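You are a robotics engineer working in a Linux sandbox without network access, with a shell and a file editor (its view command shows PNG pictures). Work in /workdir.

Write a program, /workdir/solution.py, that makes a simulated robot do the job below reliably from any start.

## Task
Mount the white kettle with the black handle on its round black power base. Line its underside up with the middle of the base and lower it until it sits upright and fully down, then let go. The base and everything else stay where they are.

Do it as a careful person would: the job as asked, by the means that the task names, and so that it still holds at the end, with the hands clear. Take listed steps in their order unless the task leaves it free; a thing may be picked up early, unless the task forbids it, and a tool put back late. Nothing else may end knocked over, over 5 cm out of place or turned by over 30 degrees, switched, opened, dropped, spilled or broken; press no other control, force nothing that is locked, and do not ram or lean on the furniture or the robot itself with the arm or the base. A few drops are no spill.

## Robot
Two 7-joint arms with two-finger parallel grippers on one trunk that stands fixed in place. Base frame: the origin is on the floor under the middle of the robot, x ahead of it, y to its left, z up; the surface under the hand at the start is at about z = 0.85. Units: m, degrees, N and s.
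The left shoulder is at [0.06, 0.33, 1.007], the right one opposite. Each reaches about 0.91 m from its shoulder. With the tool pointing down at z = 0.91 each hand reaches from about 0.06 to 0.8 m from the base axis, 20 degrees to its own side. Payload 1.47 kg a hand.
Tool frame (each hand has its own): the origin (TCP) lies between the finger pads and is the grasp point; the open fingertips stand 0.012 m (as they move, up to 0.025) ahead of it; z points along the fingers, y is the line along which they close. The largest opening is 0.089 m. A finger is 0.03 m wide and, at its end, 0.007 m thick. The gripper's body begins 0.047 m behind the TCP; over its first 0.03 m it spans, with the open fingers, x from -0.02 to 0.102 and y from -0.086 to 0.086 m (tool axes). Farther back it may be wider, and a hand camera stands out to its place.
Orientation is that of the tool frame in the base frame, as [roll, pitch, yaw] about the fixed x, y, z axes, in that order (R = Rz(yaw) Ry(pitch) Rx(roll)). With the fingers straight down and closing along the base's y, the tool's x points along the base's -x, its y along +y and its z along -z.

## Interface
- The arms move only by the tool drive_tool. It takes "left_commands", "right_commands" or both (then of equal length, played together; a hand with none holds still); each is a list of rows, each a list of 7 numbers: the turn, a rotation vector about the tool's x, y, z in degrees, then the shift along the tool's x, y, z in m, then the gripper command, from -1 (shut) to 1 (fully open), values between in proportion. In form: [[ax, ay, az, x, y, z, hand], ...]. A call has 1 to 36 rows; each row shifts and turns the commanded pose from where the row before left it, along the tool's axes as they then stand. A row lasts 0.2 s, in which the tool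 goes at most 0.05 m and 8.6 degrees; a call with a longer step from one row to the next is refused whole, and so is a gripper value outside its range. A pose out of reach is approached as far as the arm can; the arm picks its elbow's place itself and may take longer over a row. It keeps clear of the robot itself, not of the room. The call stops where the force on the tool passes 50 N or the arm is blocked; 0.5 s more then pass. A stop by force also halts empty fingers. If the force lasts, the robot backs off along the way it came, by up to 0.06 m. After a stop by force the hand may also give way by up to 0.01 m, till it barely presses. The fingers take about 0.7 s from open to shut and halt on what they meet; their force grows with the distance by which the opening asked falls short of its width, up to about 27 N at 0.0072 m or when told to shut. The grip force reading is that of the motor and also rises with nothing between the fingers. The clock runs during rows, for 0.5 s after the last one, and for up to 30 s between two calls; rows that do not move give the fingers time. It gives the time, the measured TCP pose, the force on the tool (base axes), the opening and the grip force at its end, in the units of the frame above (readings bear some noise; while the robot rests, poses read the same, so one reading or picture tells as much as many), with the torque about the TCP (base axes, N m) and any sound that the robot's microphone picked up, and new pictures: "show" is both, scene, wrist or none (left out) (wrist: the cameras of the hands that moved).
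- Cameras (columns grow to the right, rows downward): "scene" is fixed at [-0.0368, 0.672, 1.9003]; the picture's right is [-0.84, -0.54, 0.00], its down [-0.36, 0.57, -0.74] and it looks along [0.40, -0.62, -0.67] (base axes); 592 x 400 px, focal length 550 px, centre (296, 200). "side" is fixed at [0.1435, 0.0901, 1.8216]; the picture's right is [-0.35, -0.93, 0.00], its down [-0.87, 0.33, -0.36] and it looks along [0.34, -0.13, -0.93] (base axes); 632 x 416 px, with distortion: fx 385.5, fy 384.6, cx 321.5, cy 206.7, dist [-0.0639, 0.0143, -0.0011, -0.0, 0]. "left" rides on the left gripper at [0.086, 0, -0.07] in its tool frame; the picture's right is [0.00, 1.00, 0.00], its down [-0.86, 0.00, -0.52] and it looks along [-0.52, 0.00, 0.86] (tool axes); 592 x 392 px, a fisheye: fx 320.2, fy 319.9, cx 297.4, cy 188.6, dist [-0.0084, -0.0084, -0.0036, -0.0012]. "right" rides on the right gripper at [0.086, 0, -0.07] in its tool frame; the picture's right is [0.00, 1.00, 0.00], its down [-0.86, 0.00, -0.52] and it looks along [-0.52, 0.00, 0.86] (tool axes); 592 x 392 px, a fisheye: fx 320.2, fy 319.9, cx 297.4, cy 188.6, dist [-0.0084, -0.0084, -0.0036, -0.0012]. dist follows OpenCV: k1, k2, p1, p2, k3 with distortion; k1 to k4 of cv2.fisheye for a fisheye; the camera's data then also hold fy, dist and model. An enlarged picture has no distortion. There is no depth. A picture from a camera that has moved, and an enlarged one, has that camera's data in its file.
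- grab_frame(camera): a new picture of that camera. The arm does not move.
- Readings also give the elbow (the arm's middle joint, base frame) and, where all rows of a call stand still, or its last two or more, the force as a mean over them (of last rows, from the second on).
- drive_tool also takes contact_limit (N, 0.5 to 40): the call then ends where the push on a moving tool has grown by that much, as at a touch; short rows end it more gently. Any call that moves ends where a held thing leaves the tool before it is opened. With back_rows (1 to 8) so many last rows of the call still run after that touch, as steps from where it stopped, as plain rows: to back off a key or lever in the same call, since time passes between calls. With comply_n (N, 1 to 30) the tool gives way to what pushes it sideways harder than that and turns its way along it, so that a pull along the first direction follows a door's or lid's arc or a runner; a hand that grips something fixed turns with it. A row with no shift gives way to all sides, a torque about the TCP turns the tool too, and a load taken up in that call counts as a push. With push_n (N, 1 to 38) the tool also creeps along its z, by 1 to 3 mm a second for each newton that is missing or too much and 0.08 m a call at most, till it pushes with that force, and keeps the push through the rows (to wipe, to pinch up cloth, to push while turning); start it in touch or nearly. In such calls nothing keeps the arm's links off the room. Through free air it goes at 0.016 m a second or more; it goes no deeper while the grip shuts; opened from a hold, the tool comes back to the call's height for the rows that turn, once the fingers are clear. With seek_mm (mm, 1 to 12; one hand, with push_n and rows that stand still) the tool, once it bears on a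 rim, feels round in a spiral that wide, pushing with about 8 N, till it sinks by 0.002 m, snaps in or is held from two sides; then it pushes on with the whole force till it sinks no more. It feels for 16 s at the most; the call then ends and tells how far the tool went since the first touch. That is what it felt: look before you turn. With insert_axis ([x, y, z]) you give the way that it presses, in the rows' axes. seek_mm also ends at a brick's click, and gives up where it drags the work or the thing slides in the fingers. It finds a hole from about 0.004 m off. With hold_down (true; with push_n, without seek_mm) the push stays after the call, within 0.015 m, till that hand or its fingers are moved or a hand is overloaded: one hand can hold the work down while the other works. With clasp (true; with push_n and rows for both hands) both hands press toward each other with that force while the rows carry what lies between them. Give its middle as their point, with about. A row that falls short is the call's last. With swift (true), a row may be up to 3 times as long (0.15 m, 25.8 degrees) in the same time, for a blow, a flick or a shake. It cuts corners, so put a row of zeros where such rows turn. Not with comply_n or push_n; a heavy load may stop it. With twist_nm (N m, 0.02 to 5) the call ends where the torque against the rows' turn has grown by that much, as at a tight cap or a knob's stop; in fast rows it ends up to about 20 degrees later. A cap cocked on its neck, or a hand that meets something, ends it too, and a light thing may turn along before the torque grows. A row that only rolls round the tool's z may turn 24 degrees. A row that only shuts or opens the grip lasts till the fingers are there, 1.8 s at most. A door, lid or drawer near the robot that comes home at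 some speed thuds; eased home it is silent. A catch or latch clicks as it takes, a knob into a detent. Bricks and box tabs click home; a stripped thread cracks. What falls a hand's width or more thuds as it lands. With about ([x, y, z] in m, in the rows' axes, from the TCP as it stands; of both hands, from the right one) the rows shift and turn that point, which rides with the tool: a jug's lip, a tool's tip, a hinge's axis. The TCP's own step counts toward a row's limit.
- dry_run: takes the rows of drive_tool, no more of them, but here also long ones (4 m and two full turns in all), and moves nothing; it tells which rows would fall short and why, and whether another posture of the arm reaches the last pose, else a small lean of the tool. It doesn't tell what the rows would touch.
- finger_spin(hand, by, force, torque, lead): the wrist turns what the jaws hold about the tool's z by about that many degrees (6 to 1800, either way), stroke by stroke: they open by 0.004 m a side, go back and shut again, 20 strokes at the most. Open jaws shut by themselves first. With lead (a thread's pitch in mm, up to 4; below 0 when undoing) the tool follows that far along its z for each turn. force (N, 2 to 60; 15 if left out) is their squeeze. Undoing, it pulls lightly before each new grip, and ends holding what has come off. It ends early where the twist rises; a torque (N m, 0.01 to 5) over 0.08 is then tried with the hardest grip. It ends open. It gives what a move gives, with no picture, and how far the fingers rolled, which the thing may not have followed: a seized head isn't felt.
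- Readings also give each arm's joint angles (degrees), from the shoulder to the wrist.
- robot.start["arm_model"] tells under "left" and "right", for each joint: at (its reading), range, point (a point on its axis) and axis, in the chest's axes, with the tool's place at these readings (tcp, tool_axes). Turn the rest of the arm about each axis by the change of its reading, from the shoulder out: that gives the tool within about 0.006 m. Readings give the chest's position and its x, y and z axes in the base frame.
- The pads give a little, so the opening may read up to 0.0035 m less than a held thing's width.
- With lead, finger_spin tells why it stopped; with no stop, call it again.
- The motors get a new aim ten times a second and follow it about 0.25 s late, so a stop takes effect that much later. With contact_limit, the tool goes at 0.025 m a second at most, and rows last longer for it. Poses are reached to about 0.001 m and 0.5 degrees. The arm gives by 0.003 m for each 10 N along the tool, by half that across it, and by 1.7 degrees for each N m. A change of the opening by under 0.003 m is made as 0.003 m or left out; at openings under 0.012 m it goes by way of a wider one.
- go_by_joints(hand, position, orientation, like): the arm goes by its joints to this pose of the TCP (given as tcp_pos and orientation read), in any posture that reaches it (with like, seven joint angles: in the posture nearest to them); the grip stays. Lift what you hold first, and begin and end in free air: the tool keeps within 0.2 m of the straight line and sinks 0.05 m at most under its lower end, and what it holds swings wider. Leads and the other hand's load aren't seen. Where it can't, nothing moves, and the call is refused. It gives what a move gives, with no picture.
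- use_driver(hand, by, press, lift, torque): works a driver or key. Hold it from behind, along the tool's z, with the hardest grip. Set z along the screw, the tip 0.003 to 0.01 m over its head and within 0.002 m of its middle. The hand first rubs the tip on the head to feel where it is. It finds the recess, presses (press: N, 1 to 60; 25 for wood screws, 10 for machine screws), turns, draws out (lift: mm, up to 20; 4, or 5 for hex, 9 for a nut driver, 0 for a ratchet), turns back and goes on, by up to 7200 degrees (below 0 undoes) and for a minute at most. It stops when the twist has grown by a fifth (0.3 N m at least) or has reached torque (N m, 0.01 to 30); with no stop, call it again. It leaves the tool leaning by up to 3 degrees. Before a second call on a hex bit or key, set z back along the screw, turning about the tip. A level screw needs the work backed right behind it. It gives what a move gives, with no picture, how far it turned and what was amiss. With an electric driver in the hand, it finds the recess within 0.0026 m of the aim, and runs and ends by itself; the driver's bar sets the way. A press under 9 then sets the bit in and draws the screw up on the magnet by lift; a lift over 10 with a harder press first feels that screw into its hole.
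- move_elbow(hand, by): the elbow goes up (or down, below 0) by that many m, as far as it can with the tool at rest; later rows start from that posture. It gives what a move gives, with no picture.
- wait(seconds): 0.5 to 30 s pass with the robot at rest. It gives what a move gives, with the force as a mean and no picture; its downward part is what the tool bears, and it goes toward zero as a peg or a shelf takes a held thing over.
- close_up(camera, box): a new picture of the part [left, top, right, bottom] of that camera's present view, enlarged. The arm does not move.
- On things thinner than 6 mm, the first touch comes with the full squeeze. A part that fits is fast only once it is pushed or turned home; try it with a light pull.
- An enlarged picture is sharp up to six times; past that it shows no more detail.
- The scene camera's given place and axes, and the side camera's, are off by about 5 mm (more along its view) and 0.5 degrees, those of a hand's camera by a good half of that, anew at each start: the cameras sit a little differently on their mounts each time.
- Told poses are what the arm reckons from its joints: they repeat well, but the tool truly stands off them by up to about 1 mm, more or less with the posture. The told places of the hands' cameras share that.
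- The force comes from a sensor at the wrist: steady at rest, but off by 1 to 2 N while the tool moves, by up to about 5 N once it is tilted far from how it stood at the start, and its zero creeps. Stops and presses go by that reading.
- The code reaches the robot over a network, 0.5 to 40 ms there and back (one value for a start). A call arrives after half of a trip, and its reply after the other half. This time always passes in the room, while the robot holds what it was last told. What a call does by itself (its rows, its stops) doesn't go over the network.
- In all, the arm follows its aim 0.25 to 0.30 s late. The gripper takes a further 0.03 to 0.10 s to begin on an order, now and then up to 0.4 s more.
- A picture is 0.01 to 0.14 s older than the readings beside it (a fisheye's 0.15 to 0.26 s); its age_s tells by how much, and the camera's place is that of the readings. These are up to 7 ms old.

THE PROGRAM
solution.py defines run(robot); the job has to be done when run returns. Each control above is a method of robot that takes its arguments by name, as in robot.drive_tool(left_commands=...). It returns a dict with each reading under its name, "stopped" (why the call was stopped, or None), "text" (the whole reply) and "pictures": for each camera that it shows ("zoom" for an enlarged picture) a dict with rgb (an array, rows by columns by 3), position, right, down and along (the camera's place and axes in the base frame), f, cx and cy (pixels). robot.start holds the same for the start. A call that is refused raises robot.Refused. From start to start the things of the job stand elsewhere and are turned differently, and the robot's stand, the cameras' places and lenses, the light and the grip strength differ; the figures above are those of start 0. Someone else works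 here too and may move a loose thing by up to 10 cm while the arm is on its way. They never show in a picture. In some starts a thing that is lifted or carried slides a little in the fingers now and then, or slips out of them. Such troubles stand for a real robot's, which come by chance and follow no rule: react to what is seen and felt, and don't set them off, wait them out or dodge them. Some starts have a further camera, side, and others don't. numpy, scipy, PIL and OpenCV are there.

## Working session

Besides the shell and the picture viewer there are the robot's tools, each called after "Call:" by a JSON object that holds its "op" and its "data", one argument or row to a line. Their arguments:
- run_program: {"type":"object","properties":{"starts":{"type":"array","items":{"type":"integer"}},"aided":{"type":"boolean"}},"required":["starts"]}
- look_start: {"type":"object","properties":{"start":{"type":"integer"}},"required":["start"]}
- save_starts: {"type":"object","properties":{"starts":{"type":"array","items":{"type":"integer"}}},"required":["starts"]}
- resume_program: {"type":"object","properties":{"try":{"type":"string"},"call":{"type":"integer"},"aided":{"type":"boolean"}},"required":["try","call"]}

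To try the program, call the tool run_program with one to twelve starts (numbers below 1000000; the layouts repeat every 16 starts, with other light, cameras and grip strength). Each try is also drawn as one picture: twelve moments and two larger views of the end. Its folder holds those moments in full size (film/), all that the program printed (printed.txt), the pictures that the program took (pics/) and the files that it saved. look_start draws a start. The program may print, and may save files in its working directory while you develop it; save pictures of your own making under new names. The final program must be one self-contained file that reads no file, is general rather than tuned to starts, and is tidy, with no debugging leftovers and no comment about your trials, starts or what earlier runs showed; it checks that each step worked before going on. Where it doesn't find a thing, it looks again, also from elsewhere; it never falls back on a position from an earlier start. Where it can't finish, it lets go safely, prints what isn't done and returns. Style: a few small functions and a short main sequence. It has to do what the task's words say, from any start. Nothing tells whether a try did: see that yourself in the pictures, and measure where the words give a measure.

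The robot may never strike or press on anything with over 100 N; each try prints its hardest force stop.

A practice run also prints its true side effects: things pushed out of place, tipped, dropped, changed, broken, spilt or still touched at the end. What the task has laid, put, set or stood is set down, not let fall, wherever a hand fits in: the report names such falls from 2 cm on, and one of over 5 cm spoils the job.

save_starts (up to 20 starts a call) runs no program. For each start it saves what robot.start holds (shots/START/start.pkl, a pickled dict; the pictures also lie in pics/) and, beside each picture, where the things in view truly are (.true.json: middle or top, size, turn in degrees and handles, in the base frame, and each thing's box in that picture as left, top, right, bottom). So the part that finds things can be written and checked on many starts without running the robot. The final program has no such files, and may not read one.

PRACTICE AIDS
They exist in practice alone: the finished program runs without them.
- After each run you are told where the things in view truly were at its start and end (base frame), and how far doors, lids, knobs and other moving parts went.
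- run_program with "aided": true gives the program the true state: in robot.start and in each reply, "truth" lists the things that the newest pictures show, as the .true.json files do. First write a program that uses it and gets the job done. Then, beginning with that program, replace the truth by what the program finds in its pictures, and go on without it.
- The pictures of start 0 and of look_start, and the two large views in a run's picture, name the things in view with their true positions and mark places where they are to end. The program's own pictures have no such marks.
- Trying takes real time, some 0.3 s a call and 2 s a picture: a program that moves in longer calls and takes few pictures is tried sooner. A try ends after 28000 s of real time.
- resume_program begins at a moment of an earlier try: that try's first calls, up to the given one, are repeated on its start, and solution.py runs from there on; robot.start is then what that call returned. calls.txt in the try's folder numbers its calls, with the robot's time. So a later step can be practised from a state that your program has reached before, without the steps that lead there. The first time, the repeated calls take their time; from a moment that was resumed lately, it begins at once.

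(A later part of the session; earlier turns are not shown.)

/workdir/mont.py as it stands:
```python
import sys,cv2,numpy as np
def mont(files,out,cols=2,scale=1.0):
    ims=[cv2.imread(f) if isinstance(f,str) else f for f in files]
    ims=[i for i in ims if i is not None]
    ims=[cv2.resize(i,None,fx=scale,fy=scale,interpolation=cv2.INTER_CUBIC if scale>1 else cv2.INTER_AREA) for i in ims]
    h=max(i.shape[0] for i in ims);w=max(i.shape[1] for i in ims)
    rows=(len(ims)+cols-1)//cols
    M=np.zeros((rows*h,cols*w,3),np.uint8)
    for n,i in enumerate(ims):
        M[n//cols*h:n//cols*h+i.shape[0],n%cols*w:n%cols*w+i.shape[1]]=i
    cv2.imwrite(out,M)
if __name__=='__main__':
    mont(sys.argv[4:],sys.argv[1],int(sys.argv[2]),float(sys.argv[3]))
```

Call:
{"op": "run_program", "data": {
  "starts": [1,6,5],
  "aided": true
}}

```text
start 1: the program ran to its end; ended at 37 s after 23 calls; force stops 0; side effects: none; picture: runs/006_start1/film.png
truly, at the start (base frame, m): kettle middle [0.3, 0.052, 0.948], turned -94.0 degrees; kettle base top [0.74, 0.028, 0.867], turned -90.0 degrees; kettle lid middle [0.302, 0.079, 1.049], turned to -0.0 degrees (shut 0.0, open 82.0); kettle switch middle [0.202, 0.034, 0.872], turned to -0.0 degrees (shut 0.0, open 14.0); measuring jug middle [0.548, -0.165, 0.922], turned -90.0 degrees; rice bowl middle [0.565, 0.315, 0.884], turned -90.0 degrees; saucer middle [0.615, 0.167, 0.86], turned -90.0 degrees; electric pot heat dial middle [0.643, -0.33, 0.902], turned to 210.0 degrees (shut 210.0, open 0.0); kitchen scale tare button middle [0.725, 0.221, 0.869], slid to -0.0 (shut 0.0, open 0.002)
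truly, at the end (base frame, m): kettle middle [0.73, -0.002, 0.964], turned -110.0 degrees; kettle base top [0.74, 0.028, 0.867], turned -90.0 degrees; kettle lid middle [0.74, 0.024, 1.065], turned to -0.0 degrees (shut 0.0, open 82.0); kettle switch middle [0.631, 0.009, 0.888], turned to 0.0 degrees (shut 0.0, open 14.0); measuring jug middle [0.548, -0.165, 0.922], turned -90.0 degrees; kettle base middle [0.74, 0.028, 0.861], turned -90.0 degrees; saucer middle [0.615, 0.167, 0.86], turned -90.0 degrees; electric pot heat dial middle [0.643, -0.33, 0.902], turned to 210.0 degrees (shut 210.0, open 0.0); electric pot lid middle [0.773, -0.33, 1.065], turned -90.0 degrees; electric pot plug middle [0.938, -0.13, 0.965], turned -90.0 degrees; electric pot middle [0.773, -0.33, 0.945], turned -90.0 degrees; kitchen scale tare button middle [0.725, 0.221, 0.869], slid to -0.0 (shut 0.0, open 0.002); electric pot cord middle [0.897, -0.167, 0.872]; kettle base cord middle [0.89, 0.075, 0.872]; kettle base plug middle [0.938, 0.09, 0.965], turned -90.0 degrees; rice bowl middle [0.565, 0.315, 0.884], turned -90.0 degrees
truly, parts that move: kettle lid turns from 0 (shut) to 82 (open) degrees: -0 at the start, -0 to -0 on the way, -0 at the end; kettle switch turns from 0 (shut) to 14 (open) degrees: -0 at the start, -0 to -0 on the way, 0 at the end; electric pot heat dial turns from 210 (shut) to 0 (open) degrees: 210 at the start, 210 to 210 on the way, 210 at the end; kitchen scale tare button slides from 0 (shut) to 2 (open) mm: -0 at the start, -0 to -0 on the way, -0 at the end
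t [ 0.36 -0.15  1.2 ] err 0.0008 F [0.1, 0.2, -0.2] T [-0.03, 0.01, 0.0] q [57.2, -20.6, -19.0, 97.2, -6.7, 102.2, -142.1] w 0.0889
right at [ 0.45 -0.35  1.2 ] err 0.0017 F [0.4, 0.5, 0.0] T [-0.08, 0.06, 0.0] q [49.8, -16.3, -41.5, 89.7, -10.8, 102.5, -172.9] w 0.0889
left at [0.36 0.15 1.22] err 0.0009 F [0.3, -0.2, 0.2] T [0.03, 0.03, 0.0] q [63.5, -19.0, -23.5, 91.5, -7.8, 105.9, -140.9] w 0.0889
plan 38.15779008758841 1 -20.0
grip 0.0445 0.0 [-0.1, -0.2, 0.5] [0.03, 0.05, 0.02]
0 None [ 97 -18   1 140 -62  77 121] [104 -18  -5 140 -63  79 121] 1.3017 0.0006 [0.3, 0.2, 1.5]
2 None [ 91 -12  -9 143 -75  63 125] [ 97 -12 -15 143 -75  64 125] 1.3041 0.0002 [0.4, -0.2, 0.9]
grip 0.0229 27.7 [-0.2, 0.4, -1.5] [-0.69, 0.24, 0.01]
3 None [ 91 -15  -8 140 -71  67 117] [ 97 -16 -14 141 -73  68 119] 1.303 0.0016 [0.3, 0.3, -7.8]
every row is in reach
5 None [ 86 -15 -13 141 -78  58 115] [ 93 -16 -20 141 -79  60 116] 1.3031 0.0011 [0.2, 0.2, -8.3]
7 None [ 85 -13 -21 138 -84  50 114] [ 90 -14 -25 138 -85  51 114] 1.3028 0.0008 [-0.1, -0.1, -7.7]
9 None [ 81  -9 -25 134 -89  41 112] [ 87  -9 -31 134 -89  42 112] 1.304 0.0009 [-0.3, 0.1, -7.9]
11 None [ 77  -3 -29 129 -92  32 111] [ 84  -3 -36 129 -92  33 111] 1.3019 0.001 [0.0, -0.5, -7.1]
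13 None [ 73   4 -32 122 -92  23 110] [ 80   4 -40 122 -93  23 110] 1.296 0.0014 [-0.1, 0.0, -7.2]
15 None [ 68  12 -33 114 -91  15 108] [ 76  13 -42 114 -91  13 109] 1.285 0.0013 [0.1, 0.0, -7.8]
17 None [ 65  20 -36 106 -87   6 104] [ 70  21 -41 106 -84   5 103] 1.268 0.0005 [-0.3, -0.9, -7.3]
19 None [ 58  27 -32  98 -75   2  93] [ 61  28 -36  98 -72   0  91] 1.2481 0.0004 [-0.3, -0.3, -7.3]
21 None [ 48  32 -22  90 -63   1  78] [ 49  33 -24  90 -61   1  76] 1.228 0.0014 [-0.4, -0.3, -8.0]
   K ([0.729, -0.002, 0.993], -110.0, 3, [0.89, 1.097]) ([0.738, 0.019, 1.095], -0.0)
STOPPED stopped in row 9 (left hand): the force on the tool changed by as much as was asked; the commanded pose now lies on the row's line, as far along as the tool got
left at [ 0.7  -0.09  0.99] err 0.0133 F [0.1, -0.2, -4.0] T [-0.58, 0.31, 0.03] q [52.8, 36.4, -30.7, 89.0, -69.1, -2.7, 87.3] w 0.0229
   K ([0.729, -0.002, 0.966], -110.0, 4, [0.862, 1.071]) ([0.737, 0.018, 1.069], -0.0)
grip 0.0445 0.2 [-0.3, -0.6, 1.8] [0.13, 0.2, 0.09]
left at [ 0.62 -0.06  1.04] err 0.0012 F [0.2, 0.0, 1.5] T [0.08, 0.17, 0.0] q [67.4, 17.8, -40.4, 107.1, -81.2, 1.5, 95.4] w 0.0445
   K ([0.73, -0.002, 0.964], -110.0, 0, [0.866, 1.062]) ([0.74, 0.024, 1.065], -0.0)

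start 6: the program ran to its end; ended at 35 s after 23 calls; force stops 0; side effects: none; picture: runs/006_start6/film.png
truly, at the start (base frame, m): kettle middle [0.317, 0.101, 0.948], turned 83.0 degrees; kettle base top [0.692, -0.036, 0.867], turned -19.0 degrees; kettle lid middle [0.313, 0.073, 1.049], turned to -0.0 degrees (shut 0.0, open 82.0); kettle switch middle [0.416, 0.113, 0.872], turned to -0.0 degrees (shut 0.0, open 14.0); rice bowl middle [0.515, 0.315, 0.884], turned -90.0 degrees; measuring jug middle [0.498, -0.165, 0.922], turned -90.0 degrees; saucer middle [0.565, 0.167, 0.86], turned -90.0 degrees; kitchen scale tare button middle [0.675, 0.221, 0.869], slid to -0.0 (shut 0.0, open 0.002); electric pot heat dial middle [0.593, -0.33, 0.902], turned to 210.0 degrees (shut 210.0, open 0.0); ramekin middle [0.648, 0.475, 0.901], turned -90.0 degrees; teaspoon middle [0.485, 0.555, 0.857], turned -68.0 degrees; electric pot lid middle [0.723, -0.33, 1.065], turned -90.0 degrees; kitchen scale middle [0.765, 0.27, 0.859], turned -94.0 degrees; kettle base middle [0.692, -0.036, 0.861], turned -19.0 degrees
truly, at the end (base frame, m): kettle middle [0.665, -0.052, 0.964], turned -150.0 degrees; kettle lid middle [0.69, -0.038, 1.065], turned to -0.0 degrees (shut 0.0, open 82.0); kettle switch middle [0.596, 0.02, 0.888], turned to 0.0 degrees (shut 0.0, open 14.0); measuring jug middle [0.498, -0.165, 0.922], turned -90.0 degrees; kettle base middle [0.692, -0.036, 0.861], turned -19.0 degrees; saucer middle [0.565, 0.167, 0.86], turned -90.0 degrees; electric pot lid middle [0.723, -0.33, 1.065], turned -90.0 degrees; kettle base cord middle [0.798, 0.078, 0.886]; kitchen scale tare button middle [0.675, 0.221, 0.869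], slid to -0.0 (shut 0.0, open 0.002); electric pot heat dial middle [0.593, -0.33, 0.902], turned to 210.0 degrees (shut 210.0, open 0.0); electric pot plug middle [0.888, -0.13, 0.965], turned -90.0 degrees; kettle base plug middle [0.888, 0.09, 0.965], turned -90.0 degrees; rice bowl middle [0.515, 0.315, 0.884], turned -90.0 degrees; electric pot middle [0.723, -0.33, 0.945], turned -90.0 degrees; electric pot cord middle [0.847, -0.167, 0.872]; kitchen scale middle [0.765, 0.27, 0.859], turned -94.0 degrees
truly, parts that move: kettle lid turns from 0 (shut) to 82 (open) degrees: -0 at the start, -0 to -0 on the way, -0 at the end; kettle switch turns from 0 (shut) to 14 (open) degrees: -0 at the start, -0 to -0 on the way, 0 at the end; kitchen scale tare button slides from 0 (shut) to 2 (open) mm: -0 at the start, -0 to -0 on the way, -0 at the end; electric pot heat dial turns from 210 (shut) to 0 (open) degrees: 210 at the start, 210 to 210 on the way, 210 at the end
, -0.05, 0.0] q [55.0, -17.5, -44.8, 89.5, -12.4, 103.0, -171.3] w 0.089
left at [0.4  0.23 1.22] err 0.0004 F [0.1, -0.2, 0.0] T [0.03, 0.01, -0.01] q [80.7, -25.4, -42.6, 90.0, -17.8, 108.3, -144.8] w 0.089
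plan 31.073139008858817 1 -59.99999999999999
grip 0.0445 0.1 [-0.1, -0.8, 0.0] [0.05, -0.02, -0.12]
0 None [ -17   42   51   73   -2  133 -145] [ -23   48   63   73   -6  133 -138] 1.202 0.0007 [-0.2, -0.9, 0.5]
2 None [ -31   26   56  105    2  116 -153] [ -40   37   71  105   -3  116 -143] 1.256 0.0009 [-0.1, -0.5, 0.4]
grip 0.0243 26.7 [-0.6, 0.7, 0.3] [0.67, -0.14, -0.14]
3 None [ -32   24   58  101    4  122 -153] [ -42   34   73  101    0  121 -142] 1.2641 0.0013 [-0.2, -0.7, -8.7]
every row is in reach
5 None [ -35   24   54  101   11  119 -147] [ -47   33   70  101    6  117 -138] 1.2629 0.001 [-0.3, -0.5, -8.8]
7 None [ -39   21   51  103   19  113 -142] [ -51   30   68  103   13  111 -133] 1.268 0.0007 [-0.3, -0.8, -8.9]
9 None [ -42   17   49  107   28  106 -136] [ -56   26   68  107   22  102 -129] 1.2769 0.0003 [0.1, -1.4, -9.2]
11 None [ -43   12   48  112   38   98 -131] [ -60   20   69  113   32   93 -125] 1.2849 0.0015 [0.1, -1.2, -9.3]
13 None [ -43    7   49  118   50   87 -126] [ -63   13   72  118   45   82 -122] 1.2939 0.0011 [-0.2, -0.9, -9.4]
15 None [ -40    3   50  122   62   74 -120] [ -63    6   75  122   59   71 -119] 1.2981 0.001 [0.3, -0.8, -9.3]
17 None [ -34    2   54  124   73   56 -115] [ -56    7   78  124   69   52 -113] 1.2979 0.0007 [0.2, -1.0, -9.2]
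19 None [ -25   11   58  119   77   30 -108] [ -38   17   73  120   71   24 -105] 1.2899 0.0012 [0.0, -0.7, -9.3]
21 None [  -7   24   54  108   75    3 -100] [-13  27  62 109  68  -1 -95] 1.2618 0.0019 [0.4, -0.1, -9.2]
   K ([0.666, -0.052, 0.99], -149.0, 1, [0.889, 1.091]) ([0.688, -0.039, 1.091], -0.0)
STOPPED stopped in row 8 (left hand): the force on the tool changed by as much as was asked; the commanded pose now lies on the row's line, as far along as the tool got
left at [ 0.58 -0.1   0.99] err 0.0132 F [-0.5, -0.7, -5.3] T [-0.44, 0.74, 0.0] q [-10.5, 31.3, 61.6, 106.0, 87.3, -3.4, -117.7] w 0.023
   K ([0.664, -0.052, 0.966], -149.0, 3, [0.862, 1.07]) ([0.683, -0.041, 1.068], -0.0)
grip 0.0445 0.0 [0.1, -0.5, 0.0] [-0.01, 0.01, 0.01]
left at [ 0.54 -0.02  1.04] err 0.002 F [0.1, -0.7, -0.6] T [-0.03, -0.04, 0.03] q [-31.5, -0.8, 65.3, 123.4, 91.4, 22.7, -105.1] w 0.0445
   K ([0.665, -0.052, 0.964], -150.0, 0, [0.866, 1.062]) ([0.69, -0.038, 1.065], -0.0)

start 5: the program ran to its end; ended at 31 s after 23 calls; force stops 0; side effects: none; picture: runs/006_start5/film.png
truly, at the start (base frame, m): kettle middle [0.335, 0.144, 0.948], turned 7.0 degrees; kettle base top [0.74, 0.078, 0.867], turned -90.0 degrees; kettle lid middle [0.307, 0.141, 1.049], turned to -0.0 degrees (shut 0.0, open 82.0); measuring jug middle [0.548, -0.115, 0.922], turned -90.0 degrees; kettle switch middle [0.371, 0.051, 0.872], turned to -0.0 degrees (shut 0.0, open 14.0); rice bowl middle [0.565, 0.365, 0.884], turned -90.0 degrees; saucer middle [0.615, 0.217, 0.86], turned -90.0 degrees; electric pot heat dial middle [0.643, -0.28, 0.902], turned to 210.0 degrees (shut 210.0, open 0.0); electric pot lid middle [0.773, -0.28, 1.065], turned -90.0 degrees
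truly, at the end (base frame, m): kettle middle [0.359, 0.059, 0.948], turned -2.0 degrees; kettle base top [0.74, 0.078, 0.867], turned -90.0 degrees; kitchen scale tare button middle [0.725, 0.271, 0.869], slid to -0.0 (shut 0.0, open 0.002); kitchen scale middle [0.815, 0.32, 0.859], turned -94.0 degrees; kettle base plug middle [0.938, 0.14, 0.965], turned -90.0 degrees; saucer middle [0.615, 0.217, 0.86], turned -90.0 degrees; kettle base middle [0.74, 0.078, 0.861], turned -90.0 degrees; kettle base cord middle [0.89, 0.125, 0.872]; rice bowl middle [0.565, 0.365, 0.884], turned -90.0 degrees; funnel middle [1.025, 0.2, 1.112], turned -90.0 degrees; tea tin middle [1.025, 0.37, 1.106], turned -90.0 degrees; ramekin middle [0.698, 0.525, 0.901], turned -90.0 degrees; lid middle [1.025, 0.37, 1.157], turned -90.0 degrees; electric pot plug middle [0.938, -0.08, 0.965], turned -90.0 degrees; electric pot heat dial middle [0.643, -0.28, 0.902], turned to 210.0 degrees (shut 210.0, open 0.0); electric pot lid middle [0.773, -0.28, 1.065], turned -90.0 degrees
truly, parts that move: kettle lid turns from 0 (shut) to 82 (open) degrees: -0 at the start, -0 to -0 on the way, -0 at the end; kettle switch turns from 0 (shut) to 14 (open) degrees: -0 at the start, -0 to -0 on the way, 0 at the end; electric pot heat dial turns from 210 (shut) to 0 (open) degrees: 210 at the start, 210 to 210 on the way, 210 at the end; kitchen scale tare button slides from 0 (shut) to 2 (open) mm: -0 at the start, -0 to -0 on the way, -0 at the end
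right at [ 0.38 -0.08  1.2 ] err 0.0009 F [-0.5, 0.0, -0.2] T [0.0, -0.08, 0.0] q [41.5, -7.6, -3.1, 86.5, -0.4, 101.1, -141.6] w 0.0887
right at [ 0.45 -0.35  1.2 ] err 0.0015 F [-0.2, -0.2, -0.3] T [0.04, -0.03, 0.0] q [39.3, -14.2, -33.7, 89.8, -7.9, 102.0, -175.4] w 0.0887
left at [0.33 0.2  1.22] err 0.0006 F [-0.1, 0.2, -0.2] T [-0.03, -0.03, -0.01] q [67.3, -29.9, -25.0, 98.2, -12.9, 108.9, -139.0] w 0.0887
plan 36.02004294775523 -1 -40.0
grip 0.0444 0.0 [-1.1, -1.1, 0.0] [0.05, -0.09, 0.15]
0 None [ -60  -23   35  140   66   96 -129] [ -65  -24   40  139   67   98 -130] 1.294 0.0014 [-0.9, -1.3, 0.5]
2 None [ -54  -22   47  145   78   82 -129] [ -59  -25   51  145   80   86 -130] 1.2921 0.0015 [-1.1, -1.1, 0.3]
grip 0.0 23.3 [-0.9, -1.0, 0.4] [0.11, -0.07, 0.14]
3 None [ -52  -27   42  142   77   88 -124] [ -58  -30   47  142   79   91 -125] 1.2861 0.0002 [-0.8, -1.1, 0.0]
every row is in reach
5 None [ -56  -18   48  136   77   79 -121] [ -63  -21   53  136   79   82 -122] 1.296 0.0007 [-1.0, -1.2, 0.4]
7 None [ -57   -8   52  130   76   69 -118] [ -67  -11   61  130   78   71 -119] 1.302 0.0003 [-1.0, -1.0, 0.0]
9 None [ -56    2   55  124   73   57 -115] [ -69    2   68  124   72   56 -114] 1.2991 0.0007 [-0.8, -0.6, 0.2]
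11 None [ -55   11   59  119   68   45 -110] [ -62   15   67  119   64   43 -108] 1.2891 0.0003 [-1.1, -0.4, 0.1]
13 None [ -48   19   56  112   63   36 -104] [ -53   22   63  113   59   34 -102] 1.275 0.0007 [-0.8, -0.6, 0.2]
15 None [-41  25  52 106  58  30 -98] [-45  28  58 107  54  27 -97] 1.2579 0.0013 [-0.7, 0.4, 0.1]
17 None [-34  30  48 100  55  23 -93] [-37  32  52 100  50  21 -90] 1.2431 0.0012 [-1.1, 0.6, -0.1]
19 None [-26  35  42  92  50  19 -86] [-28  36  46  93  46  17 -83] 1.2249 0.0012 [-1.0, 0.3, 0.1]
21 None [-17  39  36  85  45  15 -77] [-19  40  39  85  41  14 -75] 1.2091 0.0012 [-0.8, 0.5, 0.2]
   K ([0.359, 0.059, 0.948], -2.0, 0, [0.85, 1.046]) None
left at [0.82 0.17 0.97] err 0.0007 F [-1.0, 0.0, 0.2] T [-0.01, -0.07, 0.09] q [-19.1, 43.5, 39.9, 85.7, 46.9, 11.2, -83.0] w 0.0
   K ([0.359, 0.059, 0.948], -2.0, 0, [0.85, 1.046]) None
grip 0.0447 0.1 [-0.8, 0.1, 0.1] [-0.01, -0.06, 0.06]
left at [0.75 0.23 1.02] err 0.0014 F [-0.5, 0.1, -0.1] T [-0.03, -0.06, 0.04] q [-37.5, 28.0, 50.5, 102.3, 56.6, 15.9, -89.9] w 0.0447
   K ([0.359, 0.059, 0.948], -2.0, 0, [0.85, 1.046]) None
```

```bash
cd /workdir; cat runs/006_start5/calls.txt | head -8; python3 mont.py v/z.png 4 0.75 $(ls runs/006_start5/film/*.png | head -n 8)
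```

```text
1 1.2 s drive_tool
2 3.3 s drive_tool
3 4.5 s drive_tool
4 8.5 s go_by_joints
5 10.4 s drive_tool
6 11.6 s drive_tool
7 13.1 s drive_tool
8 15.0 s drive_tool
```

View /workdir/v/z.png

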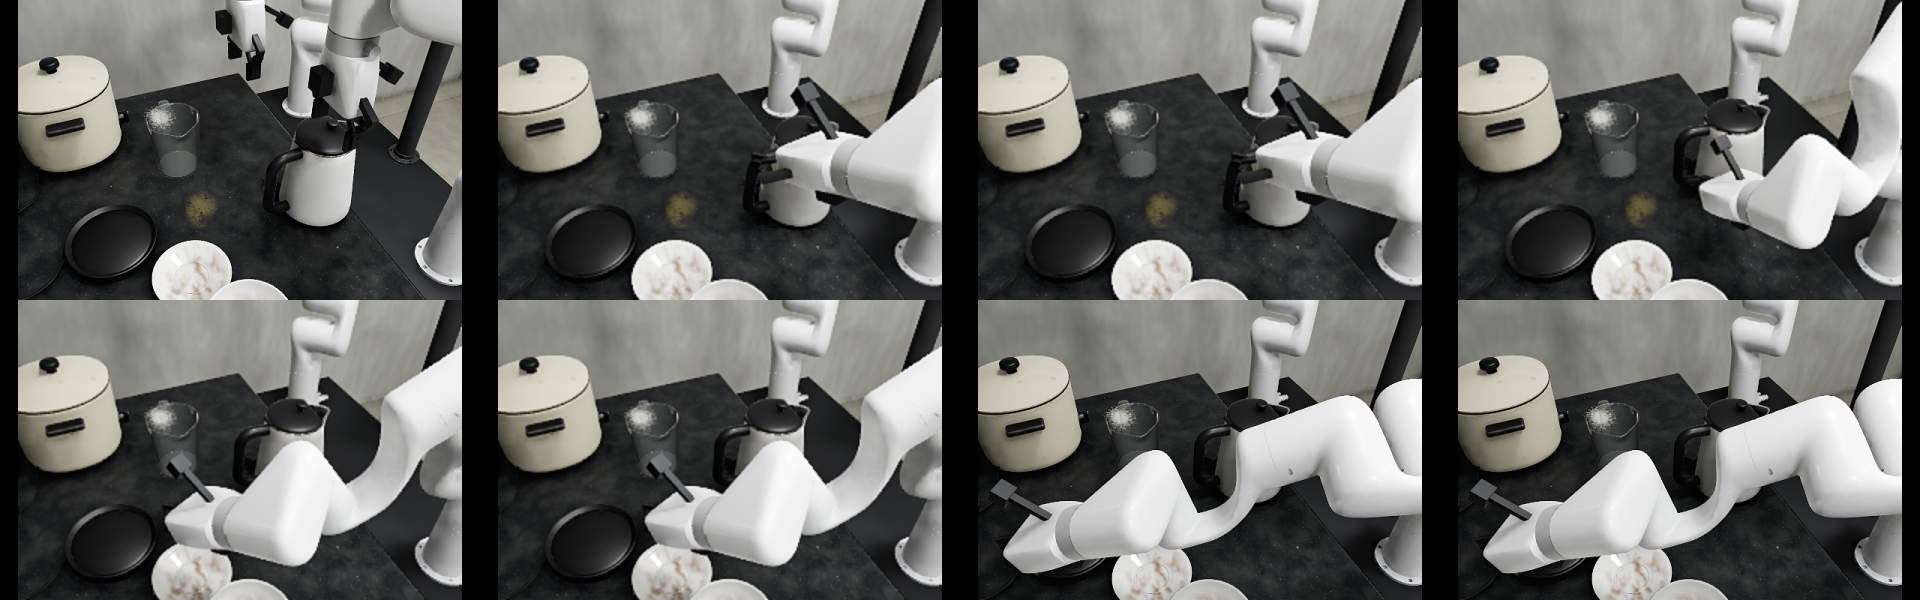

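```bash
cd /workdir; cat > dev/p_head.py <<'E'
"""Mount the kettle on its power base.

One hand takes the upright of the handle from the side, with a finger through the
loop, so that the kettle stays level. The other hand's camera watches it. Kettle,
base and their tall neighbours are found by fitting their outlines to the pictures.
Poses are 4 x 4 matrices in the robot's base frame; lengths are in metres.
"""
import cv2
import numpy as np
from scipy.spatial.transform import Rotation

OUTWARD = {"left": 1, "right": -1}
OTHER = {"left": "right", "right": "left"}
UP = np.array([0.0, 0.0, 1.0])
COUNTER_Z = 0.85
SEAT_HEIGHT = 0.016         # floor of the base's dish, over the counter
CARRY_HEIGHT = 0.042        # the kettle's foot on its way, over the counter
HAND_EYE = np.array([0.086, 0.0, -0.07])
EYE_SLANT = np.radians(31)  # between a hand camera's view and the fingers
BAR_POINT = np.array([0.1235, 0.0, 0.125])  # where the handle is held, in the kettle's frame
BAR_LEAN = np.radians(3.5)
HAND_DIP = np.radians(30)
AJAR, SHUT, WIDE = 0.05, -1.0, 1.0


class Trouble(Exception):
    """A step did not work."""


# ---------------------------------------------------------------- geometry

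def unit(v):
    return v / np.linalg.norm(v, axis=-1, keepdims=True)


def frame(position=(0, 0, 0), turn=(0, 0, 0)):
    """Pose, or stack of poses, from positions and rotation vectors."""
    position, turn = np.broadcast_arrays(np.asarray(position, float), np.asarray(turn, float))
    pose = np.tile(np.eye(4), position.shape[:-1] + (1, 1))
    pose[..., :3, :3] = Rotation.from_rotvec(turn.copy()).as_matrix()
    pose[..., :3, 3] = position
    return pose


def turn_of(matrix):
    return Rotation.from_matrix(matrix[..., :3, :3]).as_rotvec()


def yaw_of(pose):
    return np.arctan2(pose[1, 0], pose[0, 0])


def tilt_of(pose):
    return np.degrees(np.arccos(min(1.0, pose[2, 2])))


def gap(a, b):
    """Level distance between two poses."""
    return np.hypot(*(a[:2, 3] - b[:2, 3]))


def moved(pose, points):
    return points @ pose[:3, :3].T + pose[:3, 3]


def handle_grip(side):
    """The tool's pose in the kettle's frame, coming at the handle from side +1 or -1."""
    bar = np.array([-np.sin(BAR_LEAN), 0.0, np.cos(BAR_LEAN)])
    across = np.array([0.0, side, 0.0])
    z = np.cos(HAND_DIP) * across - np.sin(HAND_DIP) * bar
    x = np.sin(HAND_DIP) * across + np.cos(HAND_DIP) * bar
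    grip = frame(BAR_POINT)
    grip[:3, :3] = np.column_stack([x, np.cross(z, x), z])
    return grip


def backed_off(tool, back, up=0.0):
    return frame(up * UP) @ tool @ frame([0, 0, -back])


def viewing_pose(eye, target):
    """Tool pose that puts its camera at eye, with target in the picture just clear of the fingers."""
    ray = np.subtract(target, eye)
    pitch = np.arctan2(np.hypot(*ray[:2]), -ray[2]) - EYE_SLANT + np.radians(10)
    tool = frame(eye, np.arctan2(ray[1], ray[0]) * UP) @ frame(turn=[0, np.pi - pitch, 0])
    return tool @ frame(-HAND_EYE)

E
cat > dev/p_arm.py <<'E'

# ---------------------------------------------------------------- arms and routes

class Arm:
    """Kinematics of one arm, for many postures at once."""

    RADII = np.array([0.08, 0.09, 0.11, 0.10, 0.10, 0.09, 0.065, 0.06, 0.055, 0.03, 0.03])

    def __init__(self, start, hand):
        model = start["arm_model"][hand]
        chest = np.array(start["chest position"])
        self.zero = np.radians(model["at"])
        self.low, self.high = np.radians(model["range"]).T
        self.points = np.array(model["point"]) + chest
        self.axes = unit(np.array(model["axis"]))
        self.tool = frame(model["tcp"] + chest, turn_of(np.array(model["tool_axes"]).T))

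    def forward(self, q):
        """Tool poses, and each joint's place and axis."""
        pose, points, axes = np.tile(np.eye(4), (len(q), 1, 1)), [], []
        for point, axis, angle in zip(self.points, self.axes, (q - self.zero).T):
            points.append(pose[:, :3, :3] @ point + pose[:, :3, 3])
            axes.append(pose[:, :3, :3] @ axis)
            pose = pose @ frame(point, angle[:, None] * axis) @ frame(-point)
        return pose @ self.tool, np.stack(points, 1), np.stack(axes, 1)

    def solve(self, goal, q, rounds):
        """Postures near q for the goal poses, and how far each falls short."""
        for _ in range(rounds):
            tool, points, axes = self.forward(q)
            error = np.hstack([(goal - tool)[:, :3, 3], 0.3 * turn_of(goal @ np.linalg.inv(tool))])
            jac = np.concatenate([np.cross(axes, tool[:, None, :3, 3] - points), 0.3 * axes], 2)
            step = (jac @ np.linalg.solve(jac.swapaxes(1, 2) @ jac + 1e-4 * np.eye(6), error[..., None]))[..., 0]
            step /= np.maximum(1, np.abs(step).max(1, keepdims=True) / 0.4)
            q = np.clip(q + step, self.low, self.high)
        return q, np.linalg.norm(error, axis=1)

    def postures(self, goal, now):
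        """A spread of postures that reach the goal."""
        seeds = np.random.default_rng(0).uniform(self.low, self.high, (200, 7))
        q, short = self.solve(goal, np.vstack([now, seeds]), 40)
        return q[short < 1e-3]

    def balls(self, q):
        """Centres of balls of RADII that cover the arm, from the shoulder to the fingers."""
        tool, points, _ = self.forward(q)
        shoulder, elbow, wrist = points[:, 0], points[:, 3], points[:, 4]
        links = [shoulder, (shoulder + elbow) / 2, elbow, (2 * elbow + wrist) / 3, (elbow + 2 * wrist) / 3, wrist]
        hand = [[0, 0, -0.24], [0, 0, -0.15], [0, 0, -0.07], HAND_EYE, [0, 0, 0]]
        return np.stack(links + [tool[:, :3, :3] @ p + tool[:, :3, 3] for p in hand], 1)


def crowding(room):
    """Cost of the room left (in m, any number of values per posture) falling under 5 cm."""
    return (np.clip(0.05 - room, 0, None) ** 2).reshape(len(room), -1).max(1) / 0.05 ** 2


def room_to_posts(centres, radii, posts):
    """Room between balls and upright cylinders (x, y, radius, top)."""
    posts = np.array(posts)
    aside = np.linalg.norm(centres[:, :, None, :2] - posts[:, :2], axis=-1) - posts[:, 2]
    above = centres[:, :, None, 2] - posts[:, 3]
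    inside = np.maximum(aside, above).clip(max=0)
    return np.hypot(aside.clip(0), above.clip(0)) + inside - radii[:, None]


def posture_cost(rig, hand, q, posts):
    """How near postures come to joint stops, the robot itself, the furniture and the posts."""
    arm, radii = rig.arms[hand], Arm.RADII
    balls = arm.balls(q)
    others = rig.balls(OTHER[hand])
    camera_mast, own_foot = (-0.085, 0, 0.04, 2.0), (*arm.points[0, :2], 0.07, 1.04)
    under_cupboard = np.maximum(0.64 - balls[..., 0], 1.45 - balls[..., 2]) - radii
    rooms = [0.12 * np.minimum(q - arm.low, arm.high - q),
             0.2 * (q[:, 3] - np.radians(28)),
             balls[:, 2, 2] - 1.10,
             balls[:, 3:9, 2] - radii[3:9] - 0.90,
             under_cupboard,
             0.68 - np.abs(balls[..., 1]) - radii,
             room_to_posts(balls, radii, posts + [camera_mast]),
             room_to_posts(balls[:, 5:], radii[5:], [own_foot]),
             np.linalg.norm(balls[:, 6:] - balls[:, 1:2], axis=-1) - radii[6:] - 0.06,
             np.linalg.norm(balls[:, :, None] - others, axis=-1) - radii[:, None] - radii]
    return sum(crowding(room) for room in rooms)


def swing_cost(rig, hand, q, posts):
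    """Cost of going by the joints from the present posture to each of q."""
    now = rig.joints(hand)
    costs = [posture_cost(rig, hand, now + t * (q - now), posts) for t in np.linspace(0.1, 1, 10)]
    return np.max(costs, 0) + 0.02 * np.abs(q - now).sum(1)


def plan_carry(rig, hand, q, kettle, base, grip, posts):
    """Best of many curved carries that begin in one of the postures q: (cost, index in q, kettle poses)."""
    arm, count, rng = rig.arms[hand], 500, np.random.default_rng(0)
    picks = np.arange(count) % len(q)
    start, end = (np.append(pose[:2, 3], COUNTER_Z + CARRY_HEIGHT) for pose in (kettle, base))
    bend, slant, timing = rng.uniform(-1, 1, (3, count))
    via = (start + end) / 2 + 0.7 * bend[:, None] * np.cross(UP, end - start)
    reach = np.arctan2(*(end - arm.points[0])[1::-1])
    heading = np.arctan2(*(kettle @ grip)[1::-1, 2])
    turn = (reach - heading + np.pi) % (2 * np.pi) - np.pi + np.radians(40) * slant
    outline = np.array([[0, 0, 0.06, 1], [0, 0, 0.14, 1], [0.12, 0, 0.05, 1], [0.055, -0.1, 0.02, 1]]).T
    q, worst, route = q[picks], np.zeros(count), []
    for t in np.linspace(0, 1, 21):
        place = (1 - t) ** 2 * start + 2 * t * (1 - t) * via + t ** 2 * end
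        route.append(frame(place, (yaw_of(kettle) + turn * t ** (1.6 ** timing))[:, None] * UP))
        before = q
        q, short = arm.solve(route[-1] @ grip, q, 4)
        load = (route[-1] @ outline).swapaxes(1, 2)[..., :3]
        to_load = np.linalg.norm(arm.balls(q)[:, :6] - load[:, 1:2], axis=-1) - Arm.RADII[:6] - 0.08
        cost = (posture_cost(rig, hand, q, posts) + crowding(to_load) + 10 * (short > 0.002)
                + 2 * crowding(room_to_posts(load, np.array([0.08, 0.075, 0.02, 0.02]), posts) - 0.01)
                + crowding(0.05 + 0.2 * (0.3 - np.abs(q - before))))
        worst = np.maximum(worst, cost)
    worst += 0.1 * np.abs(turn) + 0.1 * bend ** 2
    best = worst.argmin()
    return worst[best], picks[best], [poses[best] for poses in route]


def plan_pick(rig, hand, side, kettle, base, posts):
    """Cost of doing the job with this hand from this side of the handle, and the posture to begin in."""
    arm, grip = rig.arms[hand], handle_grip(side)
    first = q = arm.postures(backed_off(kettle @ grip, 0.1, 0.1), rig.joints(hand))
    if not len(q):
        return np.inf, None
    cost = swing_cost(rig, hand, q, posts + [kettle_post(kettle)])
    for back, up in ((0.1, 0.05), (0.1, 0), (0.05, 0), (0, 0)):
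        q, short = arm.solve(backed_off(kettle @ grip, back, up), q, 5)
        cost = np.maximum(cost, posture_cost(rig, hand, q, posts) + 10 * (short > 0.002))
    good = np.argsort(cost)[:25]
    good = good[cost[good] < cost.min() + 0.5]
    carry_cost, index, _ = plan_carry(rig, hand, q[good], kettle, base, grip, posts)
    return carry_cost + cost[good[index]], first[good[index]]


def kettle_post(kettle):
    return (*kettle[:2, 3], 0.09, kettle[2, 3] + 0.22)

E
cat > dev/t5.py <<'E'
import sys,pickle,time,json,glob
exec(open('dev/p_head.py').read()+open('dev/p_arm.py').read())
np.set_printoptions(precision=2,suppress=True,linewidth=220)
class Rig:
    def __init__(s,st):
        s.arms={h:Arm(st,h) for h in OTHER}; s.q={h:np.radians(st[h+'_joint angles']) for h in OTHER}
    def joints(s,h): return s.q[h]
    def balls(s,h): return s.arms[h].balls(s.q[h][None])[0]
    def travel(s,h,g,posts):
        q=s.arms[h].postures(g,s.q[h]); c=swing_cost(s,h,q,posts); s.q[h]=q[c.argmin()]; return c.min(),np.degrees(s.q[h]).round()
def layout(s):
    th={}
    for f in glob.glob(f'shots/{s}/pics/*.true.json'):
        for t in json.load(open(f))['things']: th[t['name']]=t
    k=frame([*th['kettle lid']['centre'][:2],.85],np.radians(th['kettle']['yaw'])*UP); b=th['kettle base']; b=frame([*(b.get('top') or b['centre'])[:2],.85])
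    o=np.array(th['saucer']['centre'][:2])-[.615,.167]
    posts=[(.548+o[0],-.165+o[1],.075,.995),(.565+o[0],.315+o[1],.075,.918),(.773+o[0],-.33+o[1],.15,1.08)]
    return k,b,posts
if __name__=='__main__':
  for s in [0,1,2,3,4,5,6,8,9,10,11,12,13,14,15]:
    rig=Rig(pickle.load(open(f'shots/{s}/start.pkl','rb'))); k,b,posts=layout(s); t=time.time()
    for h in OTHER:
        r=rig.travel(h,viewing_pose([.14,.2*OUTWARD[h],1.33],[.7,.1*OUTWARD[h],.85]),posts)
        if s==0: print(h,r)
    home=dict(rig.q); out=[]
    for h in OTHER:
        o=OTHER[h]; rig.q=dict(home); r=rig.travel(o,viewing_pose([.42,.40*OUTWARD[o],1.33],[.48,0,.9]),posts)
        if s==0: print(o,r)
        for side in (-1,1):
            c,q=plan_pick(rig,h,side,k,b,posts); out.append((c,h,side,q))
    c,h,side,q=min(out,key=lambda a:a[0])
    print(s,round(np.degrees(yaw_of(k))),np.array([a[0] for a in out]),h,side,np.degrees(q).round(),round(time.time()-t,1))
E
python3 dev/t5.py
```

```text
left (np.float64(0.029358348035461557), array([  49.,  -46.,    4.,  103.,  -16.,  100., -144.]))
right (np.float64(0.031790535530119256), array([  64.,  -45.,    0.,  103.,  -23.,  103., -136.]))
right (np.float64(0.14066439683551102), array([ 70., -19., -56.,  73.,   5., 110., 114.]))
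left (np.float64(0.14241876802100684), array([ 48., -12., -46.,  72.,  14., 111., 106.]))
0 58 [0.34  inf 1.08 0.81] left -1 [104. -46. -15. 147. 107. -63. -95.] 1.6
1 -94 [ inf 2.36 0.61 2.25] right -1 [  38.   37.  -28.   54.   47.  147. -140.] 1.6
2 -88 [ inf 0.34  inf 0.37] left 1 [ 13. -46.  44. 141. -28.  41.  78.] 1.2
3 -101 [ inf 1.22 0.56 1.01] right -1 [  -3.   28.   27.   69.   26.  135. -129.] 1.7
4 -171 [0.42 0.81 0.2   inf] right -1 [ 71. -42. -20. 147.  49.  40. -75.] 1.5
5 7 [0.36 0.74  inf 0.4 ] left -1 [ -30.  -25.    7.  132.   60.   95. -116.] 1.6
6 83 [0.93 2.24 1.38  inf] left -1 [ 57. -51.  25. 147. 139. -65. -99.] 1.6
8 5 [0.32 3.06  inf 1.5 ] left -1 [   1.  -42.   -8.  144.   56.   81. -104.] 1.6
9 77 [ 1.71 19.82 15.27   inf] left -1 [  35.  -70.    9.  148.  156.  -50. -146.] 1.6
10 60 [0.6   inf 8.66 0.97] left -1 [   7.  -64.   -4.  147. -154.  -43.  142.] 1.5
11 -54 [0.81 0.48  inf 3.72] left 1 [125.  -2. -53. 109. -58.  95. 117.] 1.5
12 -84 [1.49 0.81  inf 0.88] left 1 [118. -30. -17. 134. -64.  99. 117.] 1.6
13 35 [0.65 1.84  inf 0.68] left -1 [-163.   46.  147.  141. -144.  -57.   95.] 1.5
14 -18 [0.54  inf  inf 1.04] left -1 [ -27.   36.   58.   78. -149.  -75.   86.] 1.2
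15 0 [0.25  inf  inf 1.77] left -1 [ -10.   -0.    4.  108.   60.   84. -112.] 1.2
```

```bash
cd /workdir; cat > dev/t6.py <<'E'
import sys,pickle
exec(open('dev/p_head.py').read()+open('dev/p_arm.py').read())
from mont import mont
ims=[]
for s,cam in [(0,'scene'),(1,'side'),(10,'scene'),(8,'side'),(14,'scene'),(6,'scene')]:
    st=pickle.load(open(f'shots/{s}/start.pkl','rb')); c=st['pictures'][cam]; im=c['rgb'][...,::-1].copy()
    for h in OTHER:
        a=Arm(st,h); q=np.radians(st[h+'_joint angles'])[None]; B=a.balls(q)[0]
        _,P,A=a.forward(q)
        def px(p):
            d=p-c['position']; z=d@c['along']; x,y=d@c['right']/z,d@c['down']/z; k=1
            if 'dist' in c: r2=x*x+y*y; k=1+c['dist'][0]*r2+c['dist'][1]*r2*r2
            return (int(c['cx']+c['f']*x*k),int(c['cy']+c['f']*y*k)),z
        for b,r in zip(B,Arm.RADII):
            u,z=px(b)
            if z>0.15: cv2.circle(im,u,int(c['f']*r/z),(0,0,255),1); cv2.circle(im,u,2,(0,0,255),-1)
        for j in (1,3,5):
            (u,z),(w,_)=px(P[0,j]),px(P[0,j]+0.1*A[0,j])
            if z>0.15: cv2.line(im,u,w,(255,0,0),2)
    ims.append(im)
mont(ims,'v/z.png',3)
E
PYTHONPATH=. python3 dev/t6.py
```

```text
Traceback (most recent call last):
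  File "/workdir/dev/t6.py", line 2, in <module>
    exec(open('dev/p_head.py').read()+open('dev/p_arm.py').read())
    ~~~~^^^^^^^^^^^^^^^^^^^^^^^^^^^^^^^^^^^^^^^^^^^^^^^^^^^^^^^^^^
  File "<string>", line 8, in <module>
ModuleNotFoundError: No module named 'cv2'
```

View /workdir/v/z.png

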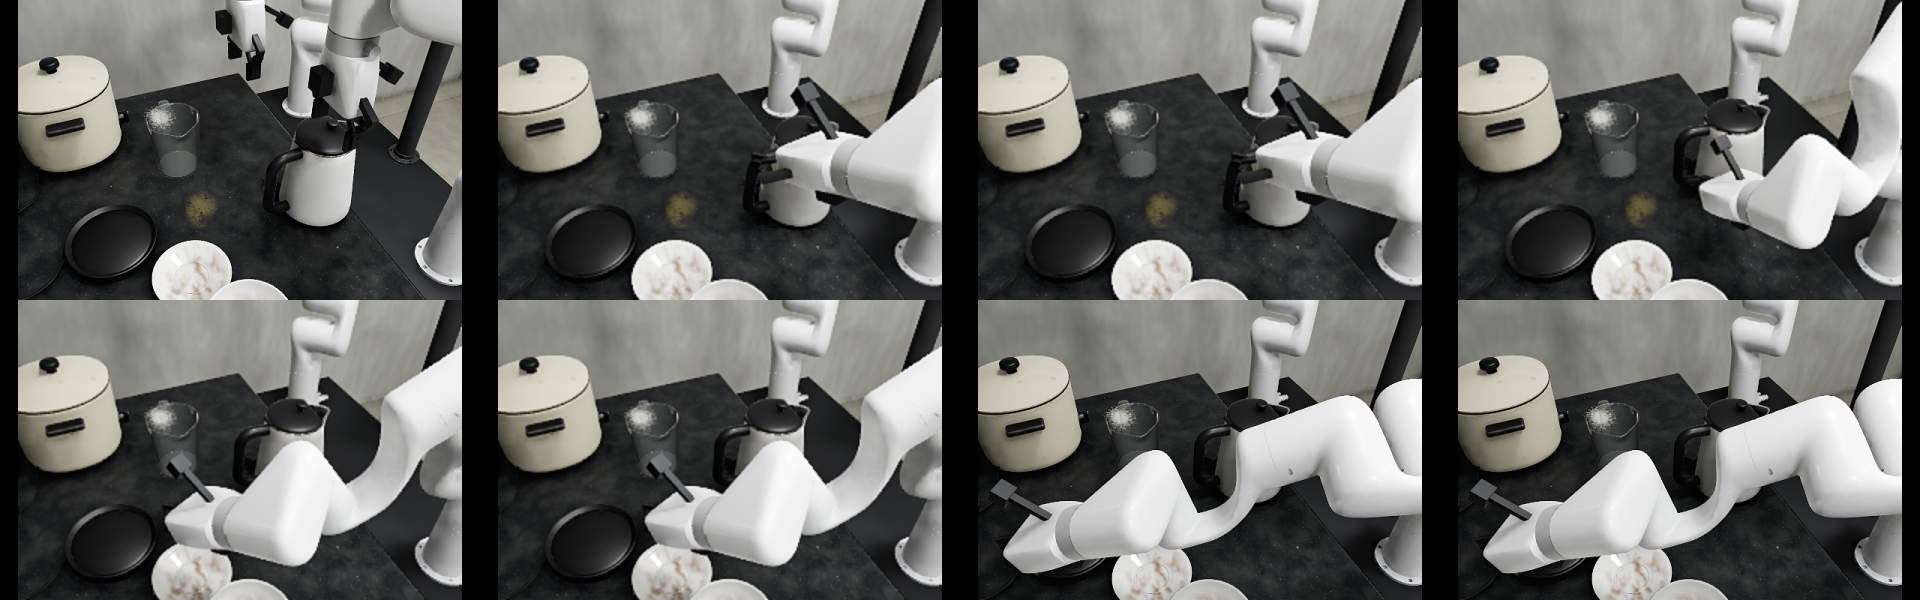

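```bash
cd /workdir; sed -i 's/^from mont import mont/sys.path.insert(0,"."); from mont import mont/' dev/t6.py; python3 dev/t6.py
```

```text
(no output)
```

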